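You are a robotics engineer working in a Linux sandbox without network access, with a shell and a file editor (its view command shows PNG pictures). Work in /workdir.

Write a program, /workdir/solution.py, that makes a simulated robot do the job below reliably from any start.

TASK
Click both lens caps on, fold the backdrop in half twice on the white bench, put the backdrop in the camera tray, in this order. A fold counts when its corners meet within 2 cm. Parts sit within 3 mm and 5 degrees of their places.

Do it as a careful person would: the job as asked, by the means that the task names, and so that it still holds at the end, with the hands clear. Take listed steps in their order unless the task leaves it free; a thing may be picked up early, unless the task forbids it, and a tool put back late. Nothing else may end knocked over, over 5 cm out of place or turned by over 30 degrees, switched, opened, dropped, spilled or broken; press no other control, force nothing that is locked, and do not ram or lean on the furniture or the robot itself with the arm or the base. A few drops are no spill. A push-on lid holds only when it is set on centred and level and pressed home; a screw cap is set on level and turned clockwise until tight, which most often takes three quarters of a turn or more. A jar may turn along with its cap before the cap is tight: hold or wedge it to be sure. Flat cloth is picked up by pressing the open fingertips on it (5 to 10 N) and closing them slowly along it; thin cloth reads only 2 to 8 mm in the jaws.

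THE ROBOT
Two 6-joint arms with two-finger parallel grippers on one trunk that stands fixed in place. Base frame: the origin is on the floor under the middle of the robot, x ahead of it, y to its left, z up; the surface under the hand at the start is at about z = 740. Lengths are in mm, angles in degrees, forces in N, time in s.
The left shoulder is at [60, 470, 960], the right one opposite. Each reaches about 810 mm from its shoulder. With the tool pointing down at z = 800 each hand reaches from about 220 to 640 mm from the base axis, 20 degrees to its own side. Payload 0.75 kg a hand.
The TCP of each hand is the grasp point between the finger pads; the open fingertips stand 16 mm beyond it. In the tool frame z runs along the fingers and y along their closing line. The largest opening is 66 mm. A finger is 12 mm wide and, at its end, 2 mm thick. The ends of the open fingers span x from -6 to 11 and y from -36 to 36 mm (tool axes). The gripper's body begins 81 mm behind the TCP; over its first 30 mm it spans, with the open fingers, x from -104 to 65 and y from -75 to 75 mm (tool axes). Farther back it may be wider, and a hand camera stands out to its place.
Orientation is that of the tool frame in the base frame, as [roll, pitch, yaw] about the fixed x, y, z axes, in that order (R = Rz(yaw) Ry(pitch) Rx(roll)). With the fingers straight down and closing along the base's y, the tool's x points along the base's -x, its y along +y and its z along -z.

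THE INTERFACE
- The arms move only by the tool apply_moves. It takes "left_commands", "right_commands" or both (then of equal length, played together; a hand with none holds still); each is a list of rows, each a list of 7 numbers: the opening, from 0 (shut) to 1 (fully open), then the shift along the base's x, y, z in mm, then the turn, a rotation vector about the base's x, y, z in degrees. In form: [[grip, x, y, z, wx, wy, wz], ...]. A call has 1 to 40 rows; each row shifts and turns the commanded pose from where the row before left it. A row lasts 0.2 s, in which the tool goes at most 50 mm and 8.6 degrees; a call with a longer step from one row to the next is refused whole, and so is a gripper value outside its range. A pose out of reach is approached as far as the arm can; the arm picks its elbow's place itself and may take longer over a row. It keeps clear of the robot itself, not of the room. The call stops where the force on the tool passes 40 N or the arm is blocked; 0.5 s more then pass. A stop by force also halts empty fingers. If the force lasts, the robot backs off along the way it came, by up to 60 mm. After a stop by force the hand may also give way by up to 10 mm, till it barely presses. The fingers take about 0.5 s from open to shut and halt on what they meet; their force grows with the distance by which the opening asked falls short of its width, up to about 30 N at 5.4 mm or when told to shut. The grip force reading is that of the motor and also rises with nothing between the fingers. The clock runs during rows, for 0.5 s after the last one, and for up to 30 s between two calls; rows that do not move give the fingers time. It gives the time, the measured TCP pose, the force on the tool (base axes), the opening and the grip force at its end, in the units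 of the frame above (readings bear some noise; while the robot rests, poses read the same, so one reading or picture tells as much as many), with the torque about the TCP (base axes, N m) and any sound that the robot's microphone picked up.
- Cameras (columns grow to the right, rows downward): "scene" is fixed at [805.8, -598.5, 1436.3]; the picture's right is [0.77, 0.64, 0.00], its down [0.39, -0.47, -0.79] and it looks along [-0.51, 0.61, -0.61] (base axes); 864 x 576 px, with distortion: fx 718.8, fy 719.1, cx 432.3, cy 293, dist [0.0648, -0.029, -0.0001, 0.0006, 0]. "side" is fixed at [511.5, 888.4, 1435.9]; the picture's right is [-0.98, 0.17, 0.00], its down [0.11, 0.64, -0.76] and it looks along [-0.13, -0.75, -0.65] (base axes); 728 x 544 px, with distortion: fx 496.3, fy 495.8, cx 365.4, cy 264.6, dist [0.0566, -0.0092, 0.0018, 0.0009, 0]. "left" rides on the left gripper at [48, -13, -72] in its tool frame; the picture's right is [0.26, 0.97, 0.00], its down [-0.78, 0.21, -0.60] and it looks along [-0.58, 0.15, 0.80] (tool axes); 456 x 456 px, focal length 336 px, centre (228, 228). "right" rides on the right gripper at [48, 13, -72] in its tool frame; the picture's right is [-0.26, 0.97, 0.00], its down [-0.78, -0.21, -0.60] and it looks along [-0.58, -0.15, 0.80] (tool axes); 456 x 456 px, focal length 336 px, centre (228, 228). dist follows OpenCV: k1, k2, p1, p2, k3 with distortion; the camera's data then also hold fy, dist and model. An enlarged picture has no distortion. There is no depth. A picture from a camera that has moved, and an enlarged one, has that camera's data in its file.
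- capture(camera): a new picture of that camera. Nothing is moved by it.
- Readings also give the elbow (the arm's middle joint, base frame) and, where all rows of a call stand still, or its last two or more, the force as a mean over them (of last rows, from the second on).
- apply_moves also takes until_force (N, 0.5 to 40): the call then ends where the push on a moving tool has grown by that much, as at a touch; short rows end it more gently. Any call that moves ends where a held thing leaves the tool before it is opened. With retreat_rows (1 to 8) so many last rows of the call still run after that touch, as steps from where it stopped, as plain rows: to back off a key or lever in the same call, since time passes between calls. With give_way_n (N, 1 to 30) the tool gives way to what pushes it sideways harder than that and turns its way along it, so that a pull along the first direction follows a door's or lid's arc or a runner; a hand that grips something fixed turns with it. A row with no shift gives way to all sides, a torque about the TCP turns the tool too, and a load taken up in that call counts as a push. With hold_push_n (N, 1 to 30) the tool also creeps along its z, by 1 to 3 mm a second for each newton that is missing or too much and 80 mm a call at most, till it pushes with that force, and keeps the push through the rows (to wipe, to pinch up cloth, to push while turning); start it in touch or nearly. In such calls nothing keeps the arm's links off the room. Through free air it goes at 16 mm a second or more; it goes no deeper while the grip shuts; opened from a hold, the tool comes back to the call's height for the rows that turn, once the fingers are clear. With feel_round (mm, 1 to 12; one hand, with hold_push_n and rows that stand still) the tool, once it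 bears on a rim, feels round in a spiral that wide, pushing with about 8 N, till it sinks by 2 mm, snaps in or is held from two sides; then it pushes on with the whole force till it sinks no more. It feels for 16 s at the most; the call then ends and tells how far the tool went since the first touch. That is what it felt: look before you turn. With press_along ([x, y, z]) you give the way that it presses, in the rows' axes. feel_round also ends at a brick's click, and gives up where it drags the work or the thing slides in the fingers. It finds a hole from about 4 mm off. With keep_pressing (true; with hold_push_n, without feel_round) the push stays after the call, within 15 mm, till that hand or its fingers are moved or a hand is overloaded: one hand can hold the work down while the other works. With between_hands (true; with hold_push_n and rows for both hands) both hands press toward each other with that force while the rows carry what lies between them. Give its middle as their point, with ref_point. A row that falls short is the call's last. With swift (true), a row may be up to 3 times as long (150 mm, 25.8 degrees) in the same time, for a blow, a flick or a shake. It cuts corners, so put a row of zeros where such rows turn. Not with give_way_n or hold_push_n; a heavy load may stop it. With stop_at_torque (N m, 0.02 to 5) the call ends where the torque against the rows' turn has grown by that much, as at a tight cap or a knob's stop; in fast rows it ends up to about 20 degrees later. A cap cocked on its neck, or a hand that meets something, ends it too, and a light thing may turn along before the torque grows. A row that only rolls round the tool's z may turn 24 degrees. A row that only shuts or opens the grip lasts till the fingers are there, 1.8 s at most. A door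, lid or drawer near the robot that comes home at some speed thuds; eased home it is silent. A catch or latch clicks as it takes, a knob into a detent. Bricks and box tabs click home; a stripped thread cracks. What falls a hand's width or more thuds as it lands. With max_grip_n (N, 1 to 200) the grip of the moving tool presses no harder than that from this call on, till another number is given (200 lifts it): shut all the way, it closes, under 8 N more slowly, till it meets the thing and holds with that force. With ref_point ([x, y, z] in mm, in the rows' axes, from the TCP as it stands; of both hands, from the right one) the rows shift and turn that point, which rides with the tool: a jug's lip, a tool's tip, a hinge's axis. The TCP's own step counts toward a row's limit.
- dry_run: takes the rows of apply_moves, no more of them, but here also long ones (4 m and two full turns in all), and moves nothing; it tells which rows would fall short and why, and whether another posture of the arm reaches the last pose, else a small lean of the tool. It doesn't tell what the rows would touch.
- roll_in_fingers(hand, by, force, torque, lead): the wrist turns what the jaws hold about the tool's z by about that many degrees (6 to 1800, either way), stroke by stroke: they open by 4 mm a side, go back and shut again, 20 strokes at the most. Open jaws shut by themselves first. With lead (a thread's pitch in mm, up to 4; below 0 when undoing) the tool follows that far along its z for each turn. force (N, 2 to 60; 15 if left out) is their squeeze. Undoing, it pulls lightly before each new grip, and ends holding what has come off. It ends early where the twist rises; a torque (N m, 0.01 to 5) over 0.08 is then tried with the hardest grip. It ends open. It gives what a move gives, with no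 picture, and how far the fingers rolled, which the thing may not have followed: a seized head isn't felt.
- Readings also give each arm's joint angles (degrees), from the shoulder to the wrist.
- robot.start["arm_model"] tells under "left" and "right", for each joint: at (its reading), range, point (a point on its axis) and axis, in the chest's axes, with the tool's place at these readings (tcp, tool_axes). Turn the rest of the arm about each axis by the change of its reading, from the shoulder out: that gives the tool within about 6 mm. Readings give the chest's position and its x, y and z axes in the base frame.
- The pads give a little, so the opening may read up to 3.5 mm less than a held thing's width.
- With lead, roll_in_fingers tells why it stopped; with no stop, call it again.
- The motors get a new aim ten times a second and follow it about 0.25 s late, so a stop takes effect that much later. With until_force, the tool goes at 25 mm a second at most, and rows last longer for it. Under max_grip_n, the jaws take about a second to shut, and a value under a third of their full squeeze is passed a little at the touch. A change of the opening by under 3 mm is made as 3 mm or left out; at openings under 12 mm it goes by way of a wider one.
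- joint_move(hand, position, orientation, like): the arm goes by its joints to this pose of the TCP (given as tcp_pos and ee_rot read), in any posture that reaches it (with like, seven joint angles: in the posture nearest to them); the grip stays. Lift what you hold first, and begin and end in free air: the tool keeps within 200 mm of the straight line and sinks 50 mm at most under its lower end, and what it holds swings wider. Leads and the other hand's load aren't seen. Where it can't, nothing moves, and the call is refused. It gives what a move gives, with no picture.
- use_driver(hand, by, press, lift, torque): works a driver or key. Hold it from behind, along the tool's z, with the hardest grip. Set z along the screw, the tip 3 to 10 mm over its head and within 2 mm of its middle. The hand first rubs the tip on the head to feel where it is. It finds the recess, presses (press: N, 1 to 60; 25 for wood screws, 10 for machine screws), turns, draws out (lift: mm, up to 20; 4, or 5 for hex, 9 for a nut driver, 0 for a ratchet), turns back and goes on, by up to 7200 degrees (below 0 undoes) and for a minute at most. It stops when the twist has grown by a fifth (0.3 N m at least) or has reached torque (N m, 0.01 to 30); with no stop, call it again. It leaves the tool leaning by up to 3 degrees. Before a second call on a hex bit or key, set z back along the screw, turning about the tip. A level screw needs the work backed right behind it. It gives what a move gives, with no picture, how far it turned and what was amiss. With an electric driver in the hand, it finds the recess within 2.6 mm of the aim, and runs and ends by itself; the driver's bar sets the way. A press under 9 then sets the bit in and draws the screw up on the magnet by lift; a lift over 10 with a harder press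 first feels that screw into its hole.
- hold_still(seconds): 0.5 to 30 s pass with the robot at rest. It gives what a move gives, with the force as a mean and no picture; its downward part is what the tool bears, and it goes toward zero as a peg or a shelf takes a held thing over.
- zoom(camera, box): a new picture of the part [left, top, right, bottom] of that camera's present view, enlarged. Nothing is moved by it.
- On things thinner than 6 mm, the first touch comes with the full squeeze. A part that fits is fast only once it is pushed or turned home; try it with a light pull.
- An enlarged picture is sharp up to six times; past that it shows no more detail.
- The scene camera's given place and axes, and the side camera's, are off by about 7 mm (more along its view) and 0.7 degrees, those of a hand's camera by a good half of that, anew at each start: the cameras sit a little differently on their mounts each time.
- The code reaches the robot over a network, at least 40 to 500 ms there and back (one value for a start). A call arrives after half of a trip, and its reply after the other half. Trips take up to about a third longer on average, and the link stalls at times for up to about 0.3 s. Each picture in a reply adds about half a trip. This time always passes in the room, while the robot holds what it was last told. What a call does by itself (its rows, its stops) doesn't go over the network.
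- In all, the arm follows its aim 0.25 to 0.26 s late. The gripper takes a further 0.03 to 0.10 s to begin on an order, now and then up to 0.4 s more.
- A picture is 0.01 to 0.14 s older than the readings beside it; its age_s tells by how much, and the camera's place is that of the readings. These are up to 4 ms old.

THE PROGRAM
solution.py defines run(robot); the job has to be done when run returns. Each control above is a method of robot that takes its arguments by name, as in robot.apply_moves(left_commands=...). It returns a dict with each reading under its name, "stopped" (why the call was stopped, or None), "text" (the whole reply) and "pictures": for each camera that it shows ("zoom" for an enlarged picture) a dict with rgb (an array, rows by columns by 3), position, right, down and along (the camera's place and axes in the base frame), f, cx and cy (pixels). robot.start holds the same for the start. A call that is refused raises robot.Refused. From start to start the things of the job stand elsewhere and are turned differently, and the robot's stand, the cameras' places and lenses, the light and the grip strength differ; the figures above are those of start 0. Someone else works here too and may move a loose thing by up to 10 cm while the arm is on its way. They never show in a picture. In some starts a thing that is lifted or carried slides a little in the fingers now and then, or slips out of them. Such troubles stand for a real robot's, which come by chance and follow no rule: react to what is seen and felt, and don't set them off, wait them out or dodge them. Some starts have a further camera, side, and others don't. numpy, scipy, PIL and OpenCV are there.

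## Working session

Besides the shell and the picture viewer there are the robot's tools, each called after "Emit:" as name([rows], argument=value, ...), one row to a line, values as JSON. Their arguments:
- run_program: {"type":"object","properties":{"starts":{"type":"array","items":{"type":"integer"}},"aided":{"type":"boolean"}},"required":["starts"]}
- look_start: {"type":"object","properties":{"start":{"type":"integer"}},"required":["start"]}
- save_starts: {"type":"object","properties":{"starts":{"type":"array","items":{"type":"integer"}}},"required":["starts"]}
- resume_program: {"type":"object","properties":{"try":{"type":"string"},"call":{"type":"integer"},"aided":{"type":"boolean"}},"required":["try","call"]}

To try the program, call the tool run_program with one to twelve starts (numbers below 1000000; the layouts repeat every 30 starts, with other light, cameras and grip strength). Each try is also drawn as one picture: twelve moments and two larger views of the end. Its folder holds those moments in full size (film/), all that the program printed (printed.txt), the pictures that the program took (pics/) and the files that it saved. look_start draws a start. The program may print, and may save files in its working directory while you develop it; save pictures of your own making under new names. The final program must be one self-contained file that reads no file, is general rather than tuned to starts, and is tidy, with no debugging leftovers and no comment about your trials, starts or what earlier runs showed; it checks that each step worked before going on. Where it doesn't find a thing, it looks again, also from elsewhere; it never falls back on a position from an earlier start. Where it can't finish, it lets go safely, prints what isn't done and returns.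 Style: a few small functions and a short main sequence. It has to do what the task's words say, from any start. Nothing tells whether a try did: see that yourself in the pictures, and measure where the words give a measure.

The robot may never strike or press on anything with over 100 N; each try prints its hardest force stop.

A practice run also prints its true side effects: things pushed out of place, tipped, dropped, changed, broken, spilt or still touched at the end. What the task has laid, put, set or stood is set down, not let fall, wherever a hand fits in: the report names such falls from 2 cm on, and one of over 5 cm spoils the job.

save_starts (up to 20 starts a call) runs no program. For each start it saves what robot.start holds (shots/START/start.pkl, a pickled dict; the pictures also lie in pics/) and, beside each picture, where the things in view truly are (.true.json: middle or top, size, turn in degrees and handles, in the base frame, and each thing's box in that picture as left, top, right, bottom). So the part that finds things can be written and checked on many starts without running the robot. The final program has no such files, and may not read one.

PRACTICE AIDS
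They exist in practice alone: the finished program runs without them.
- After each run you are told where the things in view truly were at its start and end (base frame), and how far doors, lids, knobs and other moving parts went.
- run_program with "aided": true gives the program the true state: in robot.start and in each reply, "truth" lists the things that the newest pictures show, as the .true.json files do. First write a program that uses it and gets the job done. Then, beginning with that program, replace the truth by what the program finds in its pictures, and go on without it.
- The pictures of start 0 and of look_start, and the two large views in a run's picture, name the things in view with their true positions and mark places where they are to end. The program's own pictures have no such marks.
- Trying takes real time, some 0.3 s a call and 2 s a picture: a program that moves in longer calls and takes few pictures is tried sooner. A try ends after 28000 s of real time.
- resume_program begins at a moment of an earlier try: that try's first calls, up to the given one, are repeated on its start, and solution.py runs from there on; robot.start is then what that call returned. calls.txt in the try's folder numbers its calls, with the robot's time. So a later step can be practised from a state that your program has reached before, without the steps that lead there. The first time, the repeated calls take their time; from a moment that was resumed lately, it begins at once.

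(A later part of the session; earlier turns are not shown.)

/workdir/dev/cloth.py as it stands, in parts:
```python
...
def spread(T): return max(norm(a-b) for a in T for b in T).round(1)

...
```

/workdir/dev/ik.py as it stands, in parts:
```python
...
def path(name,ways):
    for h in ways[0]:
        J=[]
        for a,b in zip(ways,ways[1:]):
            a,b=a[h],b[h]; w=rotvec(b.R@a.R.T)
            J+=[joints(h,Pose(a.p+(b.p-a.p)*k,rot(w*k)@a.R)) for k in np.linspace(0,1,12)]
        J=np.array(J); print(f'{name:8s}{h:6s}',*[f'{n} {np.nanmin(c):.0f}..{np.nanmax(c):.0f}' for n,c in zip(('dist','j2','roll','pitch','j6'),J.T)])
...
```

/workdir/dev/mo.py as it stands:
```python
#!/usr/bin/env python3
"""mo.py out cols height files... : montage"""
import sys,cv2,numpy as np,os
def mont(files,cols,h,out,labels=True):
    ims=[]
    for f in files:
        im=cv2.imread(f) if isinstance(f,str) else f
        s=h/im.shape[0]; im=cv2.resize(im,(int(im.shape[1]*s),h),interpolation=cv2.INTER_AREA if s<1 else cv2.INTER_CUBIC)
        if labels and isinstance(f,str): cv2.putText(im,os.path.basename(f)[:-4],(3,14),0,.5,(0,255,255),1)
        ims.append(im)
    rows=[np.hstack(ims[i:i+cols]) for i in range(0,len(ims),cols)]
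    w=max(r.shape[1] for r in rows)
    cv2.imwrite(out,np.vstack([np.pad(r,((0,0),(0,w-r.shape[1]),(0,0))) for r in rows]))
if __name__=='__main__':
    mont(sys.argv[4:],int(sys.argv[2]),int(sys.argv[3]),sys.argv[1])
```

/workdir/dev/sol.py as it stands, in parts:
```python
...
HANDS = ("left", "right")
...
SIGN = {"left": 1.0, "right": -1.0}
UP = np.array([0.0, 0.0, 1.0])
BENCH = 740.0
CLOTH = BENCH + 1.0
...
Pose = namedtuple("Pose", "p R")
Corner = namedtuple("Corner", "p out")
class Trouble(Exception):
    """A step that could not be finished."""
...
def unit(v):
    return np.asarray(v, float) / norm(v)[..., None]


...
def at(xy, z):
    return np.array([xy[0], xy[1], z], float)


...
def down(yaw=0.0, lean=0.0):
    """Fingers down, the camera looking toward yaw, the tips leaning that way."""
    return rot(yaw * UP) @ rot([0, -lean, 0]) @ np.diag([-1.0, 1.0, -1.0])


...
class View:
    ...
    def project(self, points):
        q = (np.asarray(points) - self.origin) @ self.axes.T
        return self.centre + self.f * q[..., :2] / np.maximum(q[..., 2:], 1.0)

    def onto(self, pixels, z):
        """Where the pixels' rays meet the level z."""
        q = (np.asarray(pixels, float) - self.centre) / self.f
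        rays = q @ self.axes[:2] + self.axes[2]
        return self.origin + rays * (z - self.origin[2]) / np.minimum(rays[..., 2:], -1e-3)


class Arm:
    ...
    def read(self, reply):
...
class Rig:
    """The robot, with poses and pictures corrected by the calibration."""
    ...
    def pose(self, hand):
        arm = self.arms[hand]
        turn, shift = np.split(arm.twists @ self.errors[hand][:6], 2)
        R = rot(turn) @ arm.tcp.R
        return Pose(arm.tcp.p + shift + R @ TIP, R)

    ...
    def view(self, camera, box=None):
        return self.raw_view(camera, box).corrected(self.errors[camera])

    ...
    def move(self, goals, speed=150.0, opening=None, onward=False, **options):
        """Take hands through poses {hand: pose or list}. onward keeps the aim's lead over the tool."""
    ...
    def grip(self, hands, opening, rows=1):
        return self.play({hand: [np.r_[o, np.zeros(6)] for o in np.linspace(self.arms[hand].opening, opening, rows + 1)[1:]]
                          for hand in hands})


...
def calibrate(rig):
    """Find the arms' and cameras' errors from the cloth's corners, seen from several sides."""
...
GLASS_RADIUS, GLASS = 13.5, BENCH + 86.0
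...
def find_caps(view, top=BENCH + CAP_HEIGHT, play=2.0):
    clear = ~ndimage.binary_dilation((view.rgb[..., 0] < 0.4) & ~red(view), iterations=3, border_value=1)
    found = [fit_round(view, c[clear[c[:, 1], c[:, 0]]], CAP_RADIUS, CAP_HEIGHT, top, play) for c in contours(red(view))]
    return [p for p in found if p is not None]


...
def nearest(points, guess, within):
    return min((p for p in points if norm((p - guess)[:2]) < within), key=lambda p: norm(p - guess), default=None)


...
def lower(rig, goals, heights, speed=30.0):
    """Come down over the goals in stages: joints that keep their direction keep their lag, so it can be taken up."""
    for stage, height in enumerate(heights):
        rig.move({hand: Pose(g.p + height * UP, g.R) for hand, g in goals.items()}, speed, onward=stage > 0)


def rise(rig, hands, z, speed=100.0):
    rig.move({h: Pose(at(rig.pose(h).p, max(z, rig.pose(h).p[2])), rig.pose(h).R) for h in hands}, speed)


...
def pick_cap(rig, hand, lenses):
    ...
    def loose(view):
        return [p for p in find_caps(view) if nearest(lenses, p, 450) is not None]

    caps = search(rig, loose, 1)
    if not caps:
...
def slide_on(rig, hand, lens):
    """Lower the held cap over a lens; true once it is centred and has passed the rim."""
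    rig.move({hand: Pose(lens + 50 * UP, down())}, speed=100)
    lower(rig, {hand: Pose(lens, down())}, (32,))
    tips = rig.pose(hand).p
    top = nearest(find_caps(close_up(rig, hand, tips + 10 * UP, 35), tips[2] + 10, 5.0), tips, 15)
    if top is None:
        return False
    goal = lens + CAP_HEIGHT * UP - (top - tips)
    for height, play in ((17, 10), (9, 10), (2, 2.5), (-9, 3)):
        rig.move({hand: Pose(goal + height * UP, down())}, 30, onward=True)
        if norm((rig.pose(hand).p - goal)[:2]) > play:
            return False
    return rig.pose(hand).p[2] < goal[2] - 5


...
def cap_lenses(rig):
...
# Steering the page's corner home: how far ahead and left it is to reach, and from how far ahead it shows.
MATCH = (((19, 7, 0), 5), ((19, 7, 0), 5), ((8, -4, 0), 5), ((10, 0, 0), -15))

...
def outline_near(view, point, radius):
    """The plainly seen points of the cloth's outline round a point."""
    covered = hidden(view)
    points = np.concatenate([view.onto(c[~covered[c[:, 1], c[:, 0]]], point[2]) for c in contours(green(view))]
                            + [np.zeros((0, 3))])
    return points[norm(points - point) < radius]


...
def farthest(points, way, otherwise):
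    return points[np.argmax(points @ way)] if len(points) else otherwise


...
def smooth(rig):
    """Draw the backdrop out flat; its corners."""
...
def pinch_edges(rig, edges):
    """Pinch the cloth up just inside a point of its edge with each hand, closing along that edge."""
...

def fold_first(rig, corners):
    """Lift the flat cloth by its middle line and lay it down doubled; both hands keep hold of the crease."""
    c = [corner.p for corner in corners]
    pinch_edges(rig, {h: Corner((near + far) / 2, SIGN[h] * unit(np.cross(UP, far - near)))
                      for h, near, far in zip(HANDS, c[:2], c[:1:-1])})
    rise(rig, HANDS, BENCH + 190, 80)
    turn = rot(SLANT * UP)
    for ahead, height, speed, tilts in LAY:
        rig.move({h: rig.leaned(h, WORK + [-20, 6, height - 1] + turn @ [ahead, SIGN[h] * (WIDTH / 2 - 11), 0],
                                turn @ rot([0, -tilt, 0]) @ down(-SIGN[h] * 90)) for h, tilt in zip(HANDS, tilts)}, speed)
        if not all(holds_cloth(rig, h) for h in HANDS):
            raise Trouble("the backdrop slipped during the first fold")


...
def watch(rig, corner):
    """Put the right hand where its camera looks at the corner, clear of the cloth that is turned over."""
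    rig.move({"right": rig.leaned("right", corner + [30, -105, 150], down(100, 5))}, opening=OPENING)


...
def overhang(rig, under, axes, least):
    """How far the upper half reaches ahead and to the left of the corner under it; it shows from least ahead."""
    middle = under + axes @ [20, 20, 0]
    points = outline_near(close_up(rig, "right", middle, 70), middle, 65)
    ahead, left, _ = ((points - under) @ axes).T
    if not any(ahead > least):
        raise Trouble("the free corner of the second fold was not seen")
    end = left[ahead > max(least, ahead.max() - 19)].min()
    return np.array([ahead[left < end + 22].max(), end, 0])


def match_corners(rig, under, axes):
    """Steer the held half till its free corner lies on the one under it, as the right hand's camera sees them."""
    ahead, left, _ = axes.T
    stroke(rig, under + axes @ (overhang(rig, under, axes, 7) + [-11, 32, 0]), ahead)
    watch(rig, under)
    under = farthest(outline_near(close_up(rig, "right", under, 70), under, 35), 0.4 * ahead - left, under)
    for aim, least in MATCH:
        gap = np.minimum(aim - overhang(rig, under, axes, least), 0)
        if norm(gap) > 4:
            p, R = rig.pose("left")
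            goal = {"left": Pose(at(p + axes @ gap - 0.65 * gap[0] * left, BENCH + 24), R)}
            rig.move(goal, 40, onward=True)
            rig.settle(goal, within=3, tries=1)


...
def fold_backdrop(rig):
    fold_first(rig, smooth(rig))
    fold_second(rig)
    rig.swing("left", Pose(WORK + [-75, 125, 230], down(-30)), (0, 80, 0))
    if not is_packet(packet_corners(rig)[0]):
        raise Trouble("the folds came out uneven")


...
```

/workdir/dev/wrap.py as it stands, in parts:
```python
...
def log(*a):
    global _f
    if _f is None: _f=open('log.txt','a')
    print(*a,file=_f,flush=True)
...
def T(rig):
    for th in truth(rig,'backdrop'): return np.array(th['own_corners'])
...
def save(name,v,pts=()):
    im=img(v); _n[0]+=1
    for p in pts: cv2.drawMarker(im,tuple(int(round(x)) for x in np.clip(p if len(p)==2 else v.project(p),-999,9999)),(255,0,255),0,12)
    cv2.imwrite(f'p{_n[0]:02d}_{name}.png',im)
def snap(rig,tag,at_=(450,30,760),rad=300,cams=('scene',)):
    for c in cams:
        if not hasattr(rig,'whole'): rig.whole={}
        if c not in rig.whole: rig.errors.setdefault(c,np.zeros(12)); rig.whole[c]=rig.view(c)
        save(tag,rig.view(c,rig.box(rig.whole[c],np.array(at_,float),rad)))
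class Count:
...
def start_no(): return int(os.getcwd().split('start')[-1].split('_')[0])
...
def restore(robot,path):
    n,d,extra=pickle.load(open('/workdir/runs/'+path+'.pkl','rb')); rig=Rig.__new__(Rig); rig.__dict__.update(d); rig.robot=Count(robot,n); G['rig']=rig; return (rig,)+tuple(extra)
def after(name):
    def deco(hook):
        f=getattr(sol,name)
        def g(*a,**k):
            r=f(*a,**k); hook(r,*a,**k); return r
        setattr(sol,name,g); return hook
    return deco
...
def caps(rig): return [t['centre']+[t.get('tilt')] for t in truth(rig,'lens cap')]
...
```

```bash
cd /workdir; grep PAIR runs/050_start78/log.txt runs/051_start60/log.txt | cut -c1-220; ls runs/050_start78 runs/051_start60; grep -E '^ *[0-9.]+ (touch|shut)|FOUR|CHECK' runs/049_start78/log.txt | tail -22 | head -16| cut -c1-160
```

```text
runs/050_start78/log.txt:PAIR before [-1. 17.] [22. 17.] rel hands [[141.0, 6.0, -33.0], [142.0, -11.0, -31.0]] [[142.0, -20.0, -22.0], [120.0, -37.0, -26.0]] [2.2, 2.2]
runs/050_start78/log.txt:PAIR hang [-10.  22.] [ 6. 20.] rel hands [[7.0, 19.0, -152.0], [17.0, -3.0, -151.0]] [[13.0, -6.0, -154.0], [7.0, -26.0, -126.0]] [2.2, 2.2]
runs/050_start78/log.txt:PAIR lay [-8. 19.] [-1. 19.] rel hands [[10.0, 13.0, -153.0], [18.0, -6.0, -151.0]] [[6.0, -13.0, -154.0], [7.0, -32.0, -127.0]] [2.2, 2.2]
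runs/050_start78/log.txt:PAIR lay [-11.  21.] [ 7. 20.] rel hands [[9.0, 26.0, -153.0], [20.0, 5.0, -150.0]] [[18.0, -4.0, -156.0], [11.0, -24.0, -121.0]] [2.2, 2.2]
runs/050_start78/log.txt:PAIR lay [-4. 18.] [18. 25.] rel hands [[21.0, 15.0, -132.0], [25.0, -3.0, -132.0]] [[25.0, -5.0, -141.0], [7.0, -30.0, -120.0]] [2.2, 2.2]
runs/050_start78/log.txt:PAIR lay [-3. 19.] [24. 18.] rel hands [[83.0, 13.0, -110.0], [86.0, -6.0, -109.0]] [[79.0, -13.0, -106.0], [55.0, -31.0, -110.0]] [2.2, 2.2]
runs/050_start78/log.txt:PAIR lay [-3. 18.] [22. 18.] rel hands [[130.0, 10.0, -53.0], [133.0, -8.0, -52.0]] [[137.0, -17.0, -36.0], [115.0, -35.0, -40.0]] [2.2, 2.2]
runs/050_start78/log.txt:PAIR lay [-1. 18.] [23. 17.] rel hands [[142.0, 6.0, -33.0], [143.0, -12.0, -31.0]] [[142.0, -20.0, -23.0], [119.0, -37.0, -27.0]] [2.2, 2.2]
runs/051_start60/log.txt:PAIR before [-14.  17.] [-1. 12.] rel hands [[115.0, 26.0, -30.0], [129.0, 9.0, -28.0]] [[144.0, -6.0, -25.0], [145.0, -18.0, -25.0]] [2.0, 2.3]
runs/051_start60/log.txt:PAIR hang [-28.  21.] [-3. 15.] rel hands [[-20.0, 42.0, -131.0], [8.0, 21.0, -142.0]] [[4.0, 0.0, -154.0], [7.0, -15.0, -150.0]] [2.0, 2.3]
runs/051_start60/log.txt:PAIR lay [-37.  16.] [-5. 14.] rel hands [[-27.0, 30.0, -131.0], [10.0, 14.0, -140.0]] [[4.0, -1.0, -153.0], [9.0, -15.0, -150.0]] [2.0, 2.3]
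runs/051_start60/log.txt:PAIR lay [-35.  17.] [-7. 16.] rel hands [[-23.0, 42.0, -129.0], [12.0, 25.0, -138.0]] [[11.0, 13.0, -152.0], [18.0, -3.0, -144.0]] [2.0, 2.3]
runs/051_start60/log.txt:PAIR lay [-22.  17.] [-9. 17.] rel hands [[-11.0, 33.0, -129.0], [11.0, 16.0, -129.0]] [[14.0, 6.0, -137.0], [23.0, -11.0, -139.0]] [2.0, 2.3]
runs/051_start60/log.txt:PAIR lay [-21.  18.] [-6. 16.] rel hands [[49.0, 32.0, -104.0], [70.0, 14.0, -104.0]] [[80.0, 1.0, -108.0], [86.0, -15.0, -108.0]] [2.0, 2.3]
runs/051_start60/log.txt:PAIR lay [-18.  19.] [-3. 15.] rel hands [[102.0, 27.0, -47.0], [120.0, 8.0, -46.0]] [[134.0, -2.0, -43.0], [137.0, -17.0, -44.0]] [2.0, 2.3]
runs/051_start60/log.txt:PAIR lay [-16.  19.] [-1. 14.] rel hands [[115.0, 27.0, -30.0], [131.0, 8.0, -29.0]] [[143.0, -5.0, -27.0], [144.0, -19.0, -27.0]] [2.0, 2.3]
runs/050_start78:
calls.txt
film
film.png
log.txt
p01_strip.png
p02_left.png
p03_right.png
p04_hang.png
p05_left.png
p06_right.png
p07_lay.png
p08_lay.png
p09_lay.png
p10_lay.png
p11_lay.png
p12_lay.png
pics
printed.txt
solution.py

runs/051_start60:
calls.txt
film
film.png
log.txt
p01_strip.png
p02_left.png
p03_right.png
p04_hang.png
p05_left.png
p06_right.png
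p07_lay.png
p08_lay.png
p09_lay.png
p10_lay.png
p11_lay.png
p12_lay.png
pics
printed.txt
solution.py
CHECK cal 18 t 12.7
CHECK capped 76 t 83.3
FOUR [282. 237. 289. 245.] [[3, -1], [3, 2], [3, 1], [4, 2]]
  94.7 touch     l p[378.2 130.3 742.4] lag[-2.4  3.8  6.6] F[-7.3  7.2  8. ] w0.0
  94.7 touch     r p[619.9 -72.1 748. ] lag[ 2.7  1.3 12.7] F[-12.7  -9.6  10.5] w0.0
FOUR [392. 274. 402. 334.] [[3, 0], [3, 1], [3, 1], [4, 1]]
 109.7 touch     l p[601.8 192.3 744.9] lag[-4.   0.9  5.7] F[-13.3   6.6   7.8] w0.0
 109.7 touch     r p[ 371.7 -134.7  743.3] lag[ 2.1  0.7 13.9] F[-3.7 -2.  12. ] w0.0
FOUR [388. 329. 399. 328.] [[2, 1], [2, 0], [3, 1], [0, 3]]
CHECK flat 104 t 115.3
 124.5 touch     l p[459.9 199.9 742.9] lag[ 0.9  1.4 14.3] F[-9.6  6.6 15.8] w47.7
 124.5 touch     r p[ 460.9 -155.1  743.8] lag[ 4.4 -0.3 17. ] F[-4.5 -4.7 14.8] w48.1
 132.4 shut      l p[462.4 197.8 743. ] lag[ 3.2 -0.6 14.4] F[-2.2  1.9 14.6] w6.7
 132.4 shut      r p[ 462.7 -152.6  743.9] lag[ 6.   2.  17.1] F[ 1.   0.9 14.4] w2.2
CHECK lay1 120 t 147.3
 171.0 touch     r p[ 544.6 -107.7  748.1] lag[ 3.9 -2.8 13.2] F[-11.2  -8.   11.1] w0.0
```

```bash
cd /workdir; python3 dev/mo.py m.png 3 400 runs/050_start78/p04_hang.png runs/050_start78/p05_left.png runs/050_start78/p06_right.png runs/051_start60/p04_hang.png runs/051_start60/p05_left.png runs/051_start60/p06_right.png; for r in 047 049; do for d in $(ls -dv runs/${r}_start*); do echo -n "${d##*start}: "; awk '/CHECK flat/{f=1} /CHECK lay1/{f=0} f' $d/log.txt | grep -E 'shut|PAIR' | sed -E 's/.*shut +([lr]) p\[ *([-0-9.]+) +([-0-9.]+) +([-0-9.]+) *\].* w([0-9.]+).*/\1(\3 z\4) w\5/' | tr '\n' ' '; grep -m1 PAIR $d/log.txt; done; done
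```

```text
50: l(195.2 z742.9) w2.5 r(-157.7 z743.5) w7.0 PAIR [-1.  6.] [-1.  6.] PAIR [-1.  6.] [-1.  6.]
51: l(199.3 z740.5) w2.6 r(-154.7 z742.) w2.5 PAIR [-2.  7.] [0. 5.] PAIR [-2.  7.] [0. 5.]
52: l(194. z744.6) w2.4 r(-153.2 z743.9) w2.4 PAIR [-1.  5.] [-1.  4.] PAIR [-1.  5.] [-1.  4.]
53: l(193.5 z739.3) w2.4 r(-152.9 z742.3) w7.7 PAIR [1. 6.] [-1.  5.] PAIR [1. 6.] [-1.  5.]
54: l(193.8 z744.) w2.4 r(-151. z744.4) w2.7 PAIR [0. 5.] [4. 6.] PAIR [0. 5.] [4. 6.]
55: l(195.2 z740.8) w2.4 r(-155. z741.8) w6.9 PAIR [-2.  5.] [1. 5.] PAIR [-2.  5.] [1. 5.]
56: l(192.6 z742.2) w6.8 r(-153.2 z744.) w2.4 PAIR [-2.  7.] [3. 8.] PAIR [-2.  7.] [3. 8.]
57: l(195.6 z740.7) w2.2 r(-152.7 z742.2) w2.2 PAIR [-4.  7.] [-2.  3.] PAIR [-4.  7.] [-2.  3.]
58: l(194.5 z741.9) w2.4 r(-158. z744.2) w2.4 PAIR [-2.  7.] [1. 4.] PAIR [-2.  7.] [1. 4.]
59: l(197.7 z741.) w2.4 r(-151.9 z742.6) w5.7 PAIR [-4.  7.] [-1.  5.] PAIR [-4.  7.] [-1.  5.]
60: l(196.5 z741.) w8.1 r(-149.4 z742.1) w2.6 PAIR [-2.  5.] [2. 7.] PAIR [-2.  5.] [2. 7.]
61: l(196.5 z741.3) w7.9 r(-151.4 z743.1) w7.3 PAIR [0. 6.] [2. 6.] PAIR [0. 6.] [2. 6.]
55: l(195.3 z741.2) w7.2 r(-155.8 z741.9) w7.2 PAIR [-1.  6.] [-1.  3.] PAIR [-1.  6.] [-1.  3.]
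60: l(198.3 z741.2) w2.3 r(-146.8 z742.2) w2.4 PAIR [-14.  17.] [-1. 12.] PAIR [-14.  17.] [-1. 12.]
66: l(192.8 z741.3) w2.4 r(-156.4 z742.9) w7.2 PAIR [-2.  6.] [2. 6.] PAIR [-2.  6.] [2. 6.]
73: l(196.5 z741.6) w6.5 r(-152.5 z741.3) w2.4 PAIR [-7.  8.] [0. 6.] PAIR [-7.  8.] [0. 6.]
74: l(198. z742.7) w7.2 r(-154.2 z743.7) w2.3 PAIR [-7. 10.] [0. 6.] PAIR [-7. 10.] [0. 6.]
75: 76: l(198.4 z743.4) w6.8 r(-151.7 z742.3) w4.1 PAIR [1. 6.] [0. 6.] PAIR [1. 6.] [0. 6.]
77: l(196.1 z741.4) w2.4 r(-153.9 z743.6) w2.4 PAIR [-1.  6.] [0. 6.] PAIR [-1.  6.] [0. 6.]
78: l(197.8 z743.) w6.7 r(-152.6 z743.9) w2.2 PAIR [-1. 17.] [22. 17.] PAIR [-1. 17.] [22. 17.]
79: l(195.2 z740.6) w7.4 r(-160. z741.2) w2.6 PAIR [-6.  8.] [1. 6.] PAIR [-6.  8.] [1. 6.]
80: l(199.4 z740.9) w7.1 r(-151.4 z742.8) w2.5 PAIR [-1.  8.] [1. 6.] PAIR [-1.  8.] [1. 6.]
81: l(197.2 z743.3) w6.8 r(-156.8 z744.1) w7.4 PAIR [-2.  8.] [0. 6.] PAIR [-2.  8.] [0. 6.]
```

View /workdir/m.png

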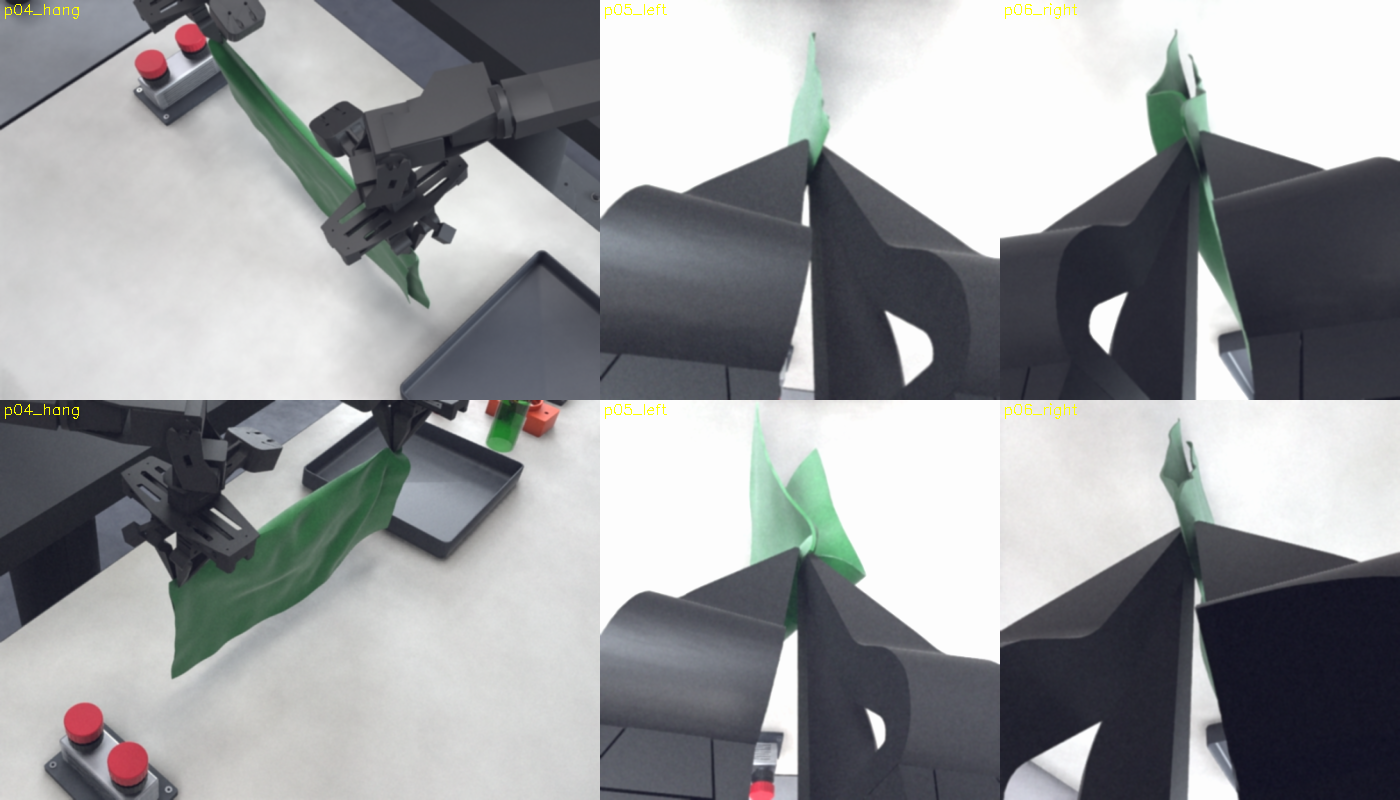

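```bash
cd /workdir; cp dev/sol.py dev/sol_049.py; python3 - <<'E'
s=open('dev/sol.py').read()
def rep(a,b):
    global s
    assert s.count(a)==1,(s.count(a),a)
    s=s.replace(a,b)
rep('''        return [p for p in find_caps(view) if nearest(lenses, p, 450) is not None]
''','''        return [p for p in find_caps(view) if nearest(lenses, p, 450) is not None
                and nearest(lenses, view.onto(view.project(p), GLASS), 25) is None]
''')
rep('''    rig.move({hand: Pose(lens + 50 * UP, down())}, speed=100)
    lower(rig, {hand: Pose(lens, down())}, (32,))
''','''    out = unit(at(lens - rig.arms[hand].shoulder, 0))       # coming in from beyond, the elbow keeps its lag
    rig.move({hand: Pose(lens + 22 * out + 52 * UP, down())}, speed=100)
    lower(rig, {hand: Pose(lens + 9 * out, down())}, (32,))
''')
rep('''    for height, play in ((17, 10), (9, 10), (2, 2.5), (-9, 3)):
        rig.move({hand: Pose(goal + height * UP, down())}, 30, onward=True)
''','''    for height, beyond, play in ((17, 4, 14), (9, 1.5, 10), (2, 0, 2.5), (-9, 0, 3)):
        rig.move({hand: Pose(goal + beyond * out + height * UP, down())}, 30, onward=True)
''')
rep('''def fold_first(rig, corners):
    """Lift the flat cloth by its middle line and lay it down doubled; both hands keep hold of the crease."""
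    c = [corner.p for corner in corners]
    pinch_edges(rig, {h: Corner((near + far) / 2, SIGN[h] * unit(np.cross(UP, far - near)))
                      for h, near, far in zip(HANDS, c[:2], c[:1:-1])})
    rise(rig, HANDS, BENCH + 190, 80)
''','''def spread(rig, hand, out):
    """How far to either side of a hand the half lifted cloth lies on the bench."""
    foot = at(rig.pose(hand).p, CLOTH)
    points = outline_near(rig.view(hand), foot, 130) - foot
    reach = points[abs(points @ out) < 45] @ np.cross(UP, out)
    return reach.max(initial=0), -reach.min(initial=0)


def lift_middle(rig):
    """Draw the cloth flat and lift it by its middle line, till both halves come out equally long."""
    for _ in range(3):
        c = [corner.p for corner in smooth(rig)]
        edges = {h: Corner((near + far) / 2, SIGN[h] * unit(np.cross(UP, far - near)))
                 for h, near, far in zip(HANDS, c[:2], c[:1:-1])}
        pinch_edges(rig, edges)
        rise(rig, HANDS, BENCH + 115, 80)
        if all(np.ptp(spread(rig, h, e.out)) < 12 for h, e in edges.items()):
            return
        lay_back(rig)
    raise Trouble("the backdrop could not be lifted by its middle")


def lay_back(rig):
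    rig.move({h: Pose(at(rig.pose(h).p, BENCH + 22), rig.pose(h).R) for h in HANDS}, 60)
    rig.grip(HANDS, 40, rows=3)
    rise(rig, HANDS, BENCH + 120)


def fold_first(rig):
    """Lay the lifted cloth down doubled; both hands keep hold of the crease."""
    rise(rig, HANDS, BENCH + 190, 80)
''')
rep('''    fold_first(rig, smooth(rig))
''','''    lift_middle(rig)
    fold_first(rig)
''')
rep('''MATCH = (((19, 7, 0), 5), ((19, 7, 0), 5), ((8, -4, 0), 5), ((10, 0, 0), -15))''','''MATCH = (((25, 10, 0), 10), ((25, 10, 0), 5), ((8, -4, 0), 5), ((10, 0, 0), -15))''')
rep('''    end = left[ahead > max(least, ahead.max() - 19)].min()''','''    end = left[ahead > least].min()''')
rep('''    watch(rig, under)
    under = farthest(''','''    watch(rig, under)
    p, R = rig.pose("left")
    rig.move({"left": Pose(at(p, BENCH + 34), R)}, 40, onward=True)
    under = farthest(''')
rep('''- 0.65 * gap[0] * left, BENCH + 24), R)}''','''- 0.65 * gap[0] * left, BENCH + 34), R)}''')
open('dev/sol.py','w').write(s)
E
cat >> dev/wrap.py <<'E'
@after('spread')
def _(r,rig,hand,out):
    c=T(rig); p=rig.pose(hand).p; al=np.cross(UP,out); save('tent',G['view'],[at(p,CLOTH)+al*r[0],at(p,CLOTH)-al*r[1]])
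    log('TENT',hand[0],np.round(r),'' if c is None else ((c[[0,3] if hand=='left' else [1,2]]-p)@np.c_[al,out,UP]).round().astype(int).tolist(),'z',round(p[2]-BENCH),'w',rig.arms[hand].width)
E
cat > dev/exp4.py <<'E'
from wrap import *
def tent(rig,corners):
    c = [corner.p for corner in corners]
    edges = {h: Corner((near + far) / 2, SIGN[h] * unit(np.cross(UP, far - near))) for h, near, far in zip(HANDS, c[:2], c[:1:-1])}
    sol.pinch_edges(rig, edges)
    rise(rig, HANDS, BENCH + 115, 80)
    for h,e in edges.items(): sol.spread(rig,h,e.out)
def redo(rig):
    sol.lay_back(rig); snap(rig,'back',(455,25,750),280)
    tent(rig,sol.smooth(rig))
E
cat > solution.py <<'E'
import sys; sys.path.insert(0,'/workdir/dev')
from exp4 import *
def run(robot):
    if robot.start['t']>1:
        rig,corners=restore(robot,f'049_start{start_no()}/flat')
        tent(rig,corners); redo(rig); sol.fold_first(rig); return
    rig=G['rig']=Rig(Count(robot)); sol.calibrate(rig); sol.cap_lenses(rig); log('CAPS',caps(rig))
    tent(rig,sol.smooth(rig)); redo(rig); sol.fold_first(rig)
E
grep -h 'CHECK flat' runs/049_start78/log.txt runs/049_start60/log.txt
```

```text
CHECK flat 104 t 115.3
CHECK flat 104 t 126.8
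```

Emit:
resume_program(try="049_start78", call=104, aided=true)

```text
start 78: the program ran to its end; ended at 206 s after 61 calls; force stops 0; side effects: backdrop is still touched; picture: runs/054_start78/film.png
truly, at the start (base frame, mm): lens cap middle [309.0, -250.0, 747.0], turned -61.0 degrees; lens cap middle [469.0, -375.0, 747.0], turned -87.0 degrees; backdrop middle [495.0, 29.0, 751.0], its own corners [[350.0, 154.0, 741.0], [403.0, -125.0, 741.0], [639.0, -96.0, 741.0], [592.0, 188.0, 741.0]], 53% lying open; white bench top [595.0, 470.0, 740.0], turned -90.0 degrees; backdrop tray top [465.0, 405.0, 744.0], turned -90.0 degrees; camera tray middle [465.0, 405.0, 757.0], turned -90.0 degrees
truly, at the end (base frame, mm): lens cap middle [529.0, -290.0, 821.0], turned -60.0 degrees; lens cap middle [461.0, -290.0, 821.0], turned -146.0 degrees; backdrop middle [504.0, 25.0, 749.0], its own corners [[598.0, 221.0, 741.0], [561.0, -177.0, 744.0], [561.0, -178.0, 746.0], [599.0, 217.0, 743.0]], 49% lying open; white bench top [595.0, 470.0, 740.0], turned -90.0 degrees; backdrop tray top [465.0, 405.0, 744.0], turned -90.0 degrees; camera tray middle [465.0, 405.0, 757.0], turned -90.0 degrees; stack tube middle [525.0, 610.0, 790.0], turned -90.0 degrees; test slug middle [395.0, 640.0, 752.0], turned -90.0 degrees
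```

Emit:
resume_program(try="049_start60", call=104, aided=true)

```text
start 60: the program ran to its end; ended at 223 s after 61 calls; force stops 0; side effects: backdrop is still touched; picture: runs/055_start60/film.png
truly, at the start (base frame, mm): lens cap middle [328.0, -154.0, 747.0], turned -96.0 degrees; lens cap middle [311.0, -340.0, 747.0], turned -103.0 degrees; backdrop middle [495.0, 29.0, 751.0], its own corners [[350.0, 154.0, 741.0], [403.0, -125.0, 741.0], [639.0, -96.0, 741.0], [592.0, 188.0, 741.0]], 53% lying open; white bench top [595.0, 470.0, 740.0], turned -90.0 degrees; backdrop tray top [465.0, 405.0, 744.0], turned -90.0 degrees
truly, at the end (base frame, mm): lens cap middle [529.0, -290.0, 821.0], turned -97.0 degrees; lens cap middle [461.0, -290.0, 821.0], turned -102.0 degrees; backdrop middle [498.0, 34.0, 748.0], its own corners [[588.0, 233.0, 741.0], [562.0, -164.0, 744.0], [558.0, -169.0, 744.0], [588.0, 230.0, 743.0]], 49% lying open; white bench top [595.0, 470.0, 740.0], turned -90.0 degrees; backdrop tray top [465.0, 405.0, 744.0], turned -90.0 degrees; camera tray middle [465.0, 405.0, 757.0], turned -90.0 degrees; stack tube middle [525.0, 610.0, 790.0], turned -90.0 degrees; test slug middle [395.0, 640.0, 752.0], turned -90.0 degrees
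```

```bash
cd /workdir; grep -hE 'TENT|PAIR|FOUR|EVENT' runs/054_start78/log.txt runs/055_start60/log.txt | cut -c1-200; ls runs/054_start78/*.png; python3 dev/mo.py m.png 5 280 runs/054_start78/p0*.png runs/055_start60/p0*.png
```

```text
TENT l [ 92. 106.] [[91, 24, -98], [-100, 13, -98]] z 99 w 2.2
TENT r [99. 99.] [[-98, 7, -98], [94, 13, -98]] z 99 w 2.2
FOUR [397. 187. 399. 183.] [[2, 1], [3, 0], [2, 0], [1, 2]]
FOUR [391. 279. 400. 245.] [[2, 0], [3, 1], [3, 1], [2, 1]]
FOUR [387. 327. 398. 330.] [[2, 1], [2, 0], [4, 1], [2, 3]]
TENT l [ 91. 103.] [[89, 26, -99], [-97, 15, -99]] z 100 w 2.2
TENT r [ 98. 100.] [[-98, 7, -98], [91, 13, -98]] z 99 w 2.6
PAIR [-1.  4.] [0. 1.]
TENT l [ 95. 102.] [[98, 35, -96], [-95, 24, -96]] z 97 w 2.4
TENT r [ 99. 102.] [[-98, 6, -97], [94, 11, -97]] z 98 w 2.5
FOUR [394. 188. 396. 188.] [[6, -2], [1, -2], [0, -3], [4, -5]]
FOUR [388. 283. 399. 248.] [[6, -2], [0, -2], [0, -5], [4, -5]]
FOUR [385. 326. 396. 329.] [[6, -2], [-1, -1], [0, -4], [6, -5]]
TENT l [ 89. 100.] [[92, 34, -96], [-92, 25, -96]] z 97 w 2.3
TENT r [ 99. 102.] [[-98, 5, -94], [95, 10, -94]] z 95 w 2.4
PAIR [0. 3.] [4. 5.]
runs/054_start78/film.png
runs/054_start78/p01_tent.png
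runs/054_start78/p02_tent.png
runs/054_start78/p03_back.png
runs/054_start78/p04_tent.png
runs/054_start78/p05_tent.png
```

View /workdir/m.png

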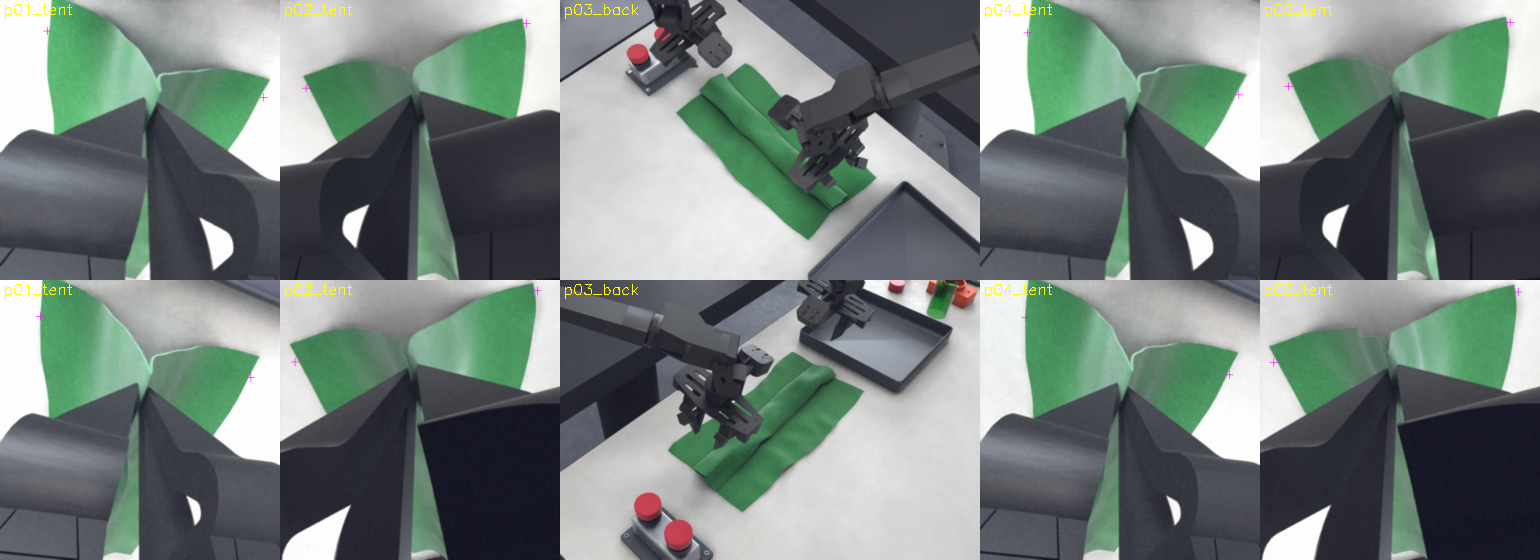

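```bash
cd /workdir; for p in "049_start78 054_start78" "049_start60 055_start60"; do set -- $p; awk '/CHECK flat/{f=1} /CHECK lay1/{f=0} f' runs/$1/log.txt | grep -E 'shut|touch' | cut -c1-120; echo; grep -E 'shut|touch' runs/$2/log.txt | head -4| cut -c1-120; echo; done; sed -n 105,121p runs/049_start78/calls.txt | cut -c1-150; ls runs/049_start78/film; python3 dev/mo.py m.png 3 400 runs/050_start78/p01_strip.png runs/050_start78/p03_right.png runs/050_start78/p12_lay.png runs/051_start60/p01_strip.png runs/051_start60/p02_left.png runs/051_start60/p12_lay.png
```

```text
 124.5 touch     l p[459.9 199.9 742.9] lag[ 0.9  1.4 14.3] F[-9.6  6.6 15.8] w47.7
 124.5 touch     r p[ 460.9 -155.1  743.8] lag[ 4.4 -0.3 17. ] F[-4.5 -4.7 14.8] w48.1
 132.4 shut      l p[462.4 197.8 743. ] lag[ 3.2 -0.6 14.4] F[-2.2  1.9 14.6] w6.7
 132.4 shut      r p[ 462.7 -152.6  743.9] lag[ 6.   2.  17.1] F[ 1.   0.9 14.4] w2.2

 124.5 touch     l p[460.6 198.8 742.9] lag[ 0.7  0.2 14.4] F[-9.7  6.5 15.5] w47.7
 124.5 touch     r p[ 460.3 -155.2  743.6] lag[ 2.9 -1.4 16. ] F[-9.3 -7.8 14.7] w47.7
 132.5 shut      l p[462.7 197.6 743. ] lag[ 2.8 -1.  14.5] F[-5.5  4.9 13.3] w6.3
 132.5 shut      r p[ 463.  -153.   743.7] lag[ 5.5  0.8 16.1] F[-1.3 -1.8 12. ] w2.6

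 137.1 touch     l p[467.3 198.9 741.3] lag[-2.   3.7  7.2] F[-1.2  2.  11.2] w48.3
 137.1 touch     r p[ 462.7 -148.4  742.3] lag[ 5.   1.4 15.3] F[-1.5 -0.8 13.5] w48.2
 140.1 shut      l p[468.1 198.3 741.2] lag[-1.2  3.1  7. ] F[-0.6  0.2 10.1] w2.3
 140.1 shut      r p[ 462.7 -146.8  742.2] lag[ 4.9  3.  15.2] F[-2.5 -2.5 13. ] w2.4

 137.0 touch     l p[466.1 198.6 741.5] lag[-3.8  3.2  7.2] F[-4.1  2.  10.5] w48.2
 137.0 touch     r p[ 461.3 -149.2  742.2] lag[ 3.8  0.3 14.8] F[-5.3 -6.9 13.1] w48.0
 144.8 shut      l p[468.1 197.7 741.1] lag[-1.9  2.4  6.8] F[-1.7  0.4  9.6] w2.4
 144.8 shut      r p[ 462.7 -147.5  742.1] lag[ 5.   1.9 14.7] F[-1.8 -3.  13.3] w8.2

105 119.1 s apply_moves
106 119.2 s zoom
107 119.4 s zoom
108 120.7 s apply_moves
109 121.9 s apply_moves
110 122.9 s apply_moves
111 124.5 s apply_moves
112 132.4 s apply_moves
113 134.0 s apply_moves
114 136.8 s apply_moves
115 138.7 s apply_moves
116 140.8 s apply_moves
117 142.2 s apply_moves
118 143.8 s apply_moves
119 146.0 s apply_moves
120 147.3 s apply_moves
121 149.6 s apply_moves
00_0s.png
01_21s.png
02_38s.png
03_51s.png
04_67s.png
05_83s.png
06_105s.png
07_132s.png
08_158s.png
09_176s.png
10_212s.png
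11_244s.png
```

View /workdir/m.png

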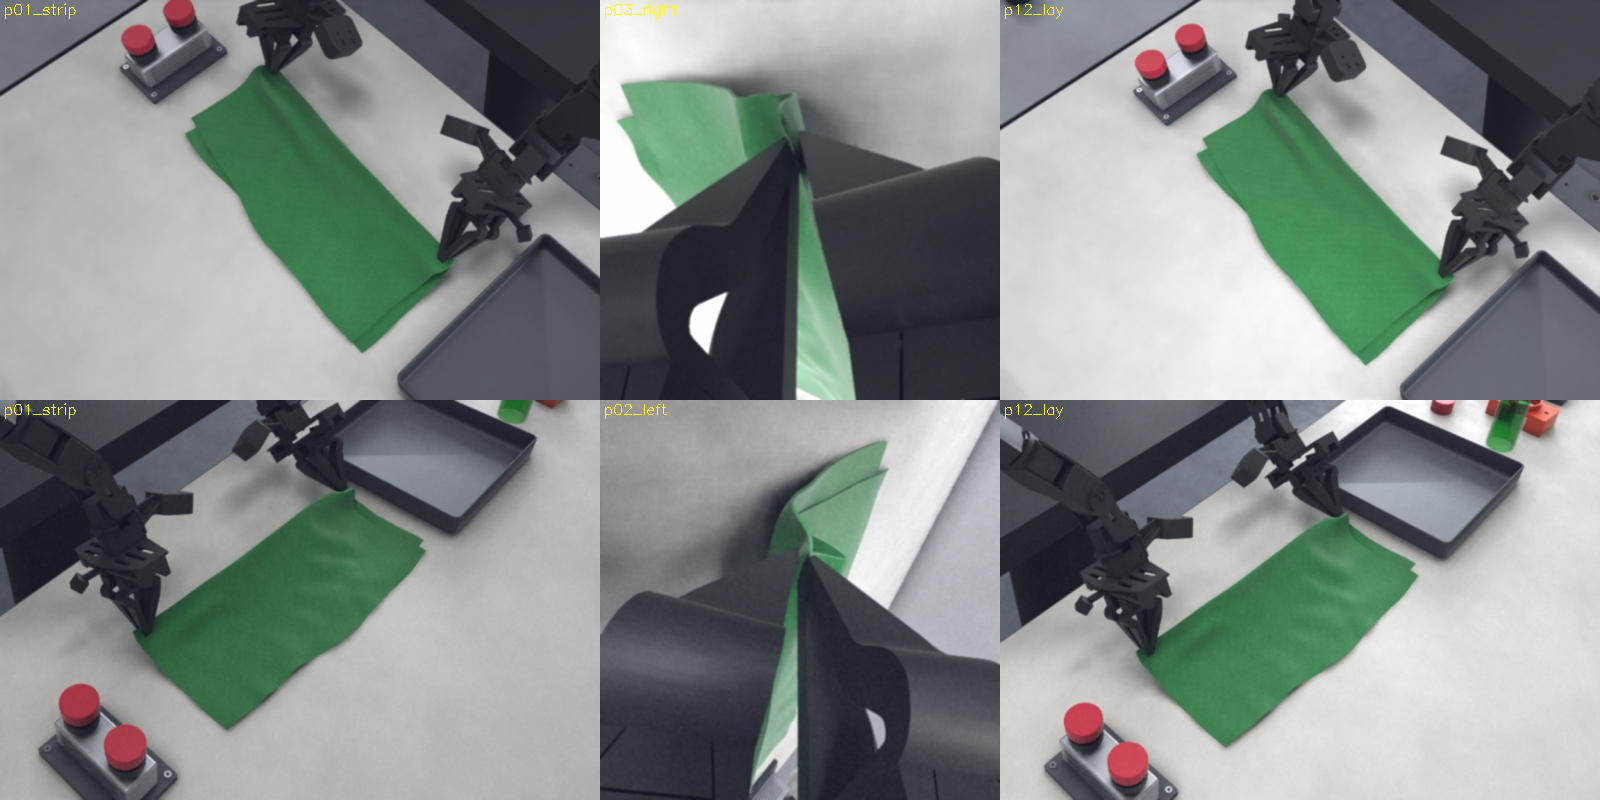

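```bash
cd /workdir; sed -n 111,114p runs/049_start60/calls.txt; cat > solution.py <<'E'
import sys; sys.path.insert(0,'/workdir/dev')
from exp4 import *
def run(robot):
    if robot.start['t']>1:
        rig,corners=restore(robot,f'049_start{start_no()}/flat')
        for a in rig.arms.values():
            a.read(robot.start); a.aim=Pose(a.tcp.p+[0,0,15],a.tcp.R); a.opening=0
        c = [corner.p for corner in corners]
        edges = {h: Corner((near + far) / 2, SIGN[h] * unit(np.cross(UP, far - near))) for h, near, far in zip(HANDS, c[:2], c[:1:-1])}
        rise(rig, HANDS, BENCH + 115, 80)
        for h,e in edges.items(): sol.spread(rig,h,e.out)
        redo(rig); sol.fold_first(rig); return
    rig=G['rig']=Rig(Count(robot)); sol.calibrate(rig); sol.cap_lenses(rig); log('CAPS',caps(rig))
    tent(rig,sol.smooth(rig)); redo(rig); sol.fold_first(rig)
E
```

```text
111 137.1 s apply_moves
112 140.1 s apply_moves
113 141.9 s apply_moves
114 144.6 s apply_moves
```

Emit:
resume_program(try="049_start78", call=113, aided=true)

```text
start 78: the program ran to its end; ended at 233 s after 74 calls; force stops 0; side effects: backdrop is still touched; picture: runs/056_start78/film.png
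truly, at the start (base frame, mm): lens cap middle [309.0, -250.0, 747.0], turned -61.0 degrees; lens cap middle [469.0, -375.0, 747.0], turned -87.0 degrees; backdrop middle [495.0, 29.0, 751.0], its own corners [[350.0, 154.0, 741.0], [403.0, -125.0, 741.0], [639.0, -96.0, 741.0], [592.0, 188.0, 741.0]], 53% lying open; white bench top [595.0, 470.0, 740.0], turned -90.0 degrees; backdrop tray top [465.0, 405.0, 744.0], turned -90.0 degrees; camera tray middle [465.0, 405.0, 757.0], turned -90.0 degrees
truly, at the end (base frame, mm): lens cap middle [529.0, -290.0, 821.0], turned -60.0 degrees; lens cap middle [461.0, -290.0, 821.0], turned -146.0 degrees; backdrop middle [513.0, 25.0, 748.0], its own corners [[609.0, 220.0, 741.0], [566.0, -178.0, 743.0], [569.0, -181.0, 745.0], [612.0, 216.0, 743.0]], 50% lying open; white bench top [595.0, 470.0, 740.0], turned -90.0 degrees; backdrop tray top [465.0, 405.0, 744.0], turned -90.0 degrees; camera tray middle [465.0, 405.0, 757.0], turned -90.0 degrees; stack tube middle [525.0, 610.0, 790.0], turned -90.0 degrees; test slug middle [395.0, 640.0, 752.0], turned -90.0 degrees
```

Emit:
resume_program(try="049_start60", call=113, aided=true)

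```text
start 60: the program ran to its end; ended at 216 s after 52 calls; force stops 0; side effects: backdrop is still touched; picture: runs/057_start60/film.png
truly, at the start (base frame, mm): lens cap middle [328.0, -154.0, 747.0], turned -96.0 degrees; lens cap middle [311.0, -340.0, 747.0], turned -103.0 degrees; backdrop middle [495.0, 29.0, 751.0], its own corners [[350.0, 154.0, 741.0], [403.0, -125.0, 741.0], [639.0, -96.0, 741.0], [592.0, 188.0, 741.0]], 53% lying open; white bench top [595.0, 470.0, 740.0], turned -90.0 degrees; backdrop tray top [465.0, 405.0, 744.0], turned -90.0 degrees
truly, at the end (base frame, mm): lens cap middle [529.0, -290.0, 821.0], turned -97.0 degrees; lens cap middle [461.0, -290.0, 821.0], turned -102.0 degrees; backdrop middle [507.0, 39.0, 748.0], its own corners [[576.0, 247.0, 741.0], [572.0, -154.0, 743.0], [572.0, -166.0, 742.0], [601.0, 229.0, 741.0]], 50% lying open; white bench top [595.0, 470.0, 740.0], turned -90.0 degrees; backdrop tray top [465.0, 405.0, 744.0], turned -90.0 degrees; camera tray middle [465.0, 405.0, 757.0], turned -90.0 degrees; stack tube middle [525.0, 610.0, 790.0], turned -90.0 degrees; test slug middle [395.0, 640.0, 752.0], turned -90.0 degrees
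```

```bash
cd /workdir; grep -hE 'TENT|PAIR|FOUR|EVENT' runs/056_start78/log.txt runs/057_start60/log.txt | cut -c1-200; python3 dev/mo.py m.png 5 300 runs/056_start78/p0*.png runs/057_start60/p0*.png
```

```text
TENT l [ 98. 106.] [[96, 29, -98], [-99, 11, -98]] z 99 w 2.2
TENT r [ 93. 103.] [[-98, 15, -99], [84, 28, -99]] z 100 w 2.2
FOUR [398. 175. 398. 199.] [[3, 1], [3, 0], [1, 0], [2, 1]]
FOUR [399. 210. 392. 255.] [[2, -1], [2, 0], [3, 1], [2, 2]]
FOUR [394. 280. 397. 327.] [[1, -1], [2, 0], [3, 0], [1, 2]]
FOUR [395. 333. 391. 328.] [[2, -1], [2, 2], [2, 1], [4, 2]]
FOUR [393. 332. 383. 325.] [[2, 0], [2, 0], [4, 1], [1, 2]]
TENT l [103. 109.] [[98, 42, -96], [-96, 34, -96]] z 97 w 2.2
TENT r [109. 103.] [[-99, 19, -100], [97, 33, -100]] z 101 w 2.2
PAIR [-3.  4.] [-3.  3.]
TENT l [ 86. 111.] [[85, 45, -97], [-102, 27, -97]] z 98 w 2.0
TENT r [100. 100.] [[-96, 6, -99], [93, 17, -99]] z 100 w 2.3
FOUR [395. 185. 399. 184.] [[6, -3], [1, -2], [1, -3], [4, -5]]
FOUR [396. 205. 394. 271.] [[7, -1], [1, -2], [0, -4], [5, -5]]
FOUR [382. 325. 395. 328.] [[7, -2], [-1, -2], [0, -5], [5, -4]]
TENT l [ 85. 106.] [[84, 55, -98], [-92, 37, -98]] z 99 w 2.5
TENT r [104. 105.] [[-102, 6, -97], [96, 16, -97]] z 98 w 2.4
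PAIR [-26.  18.] [ 0. 12.]
```

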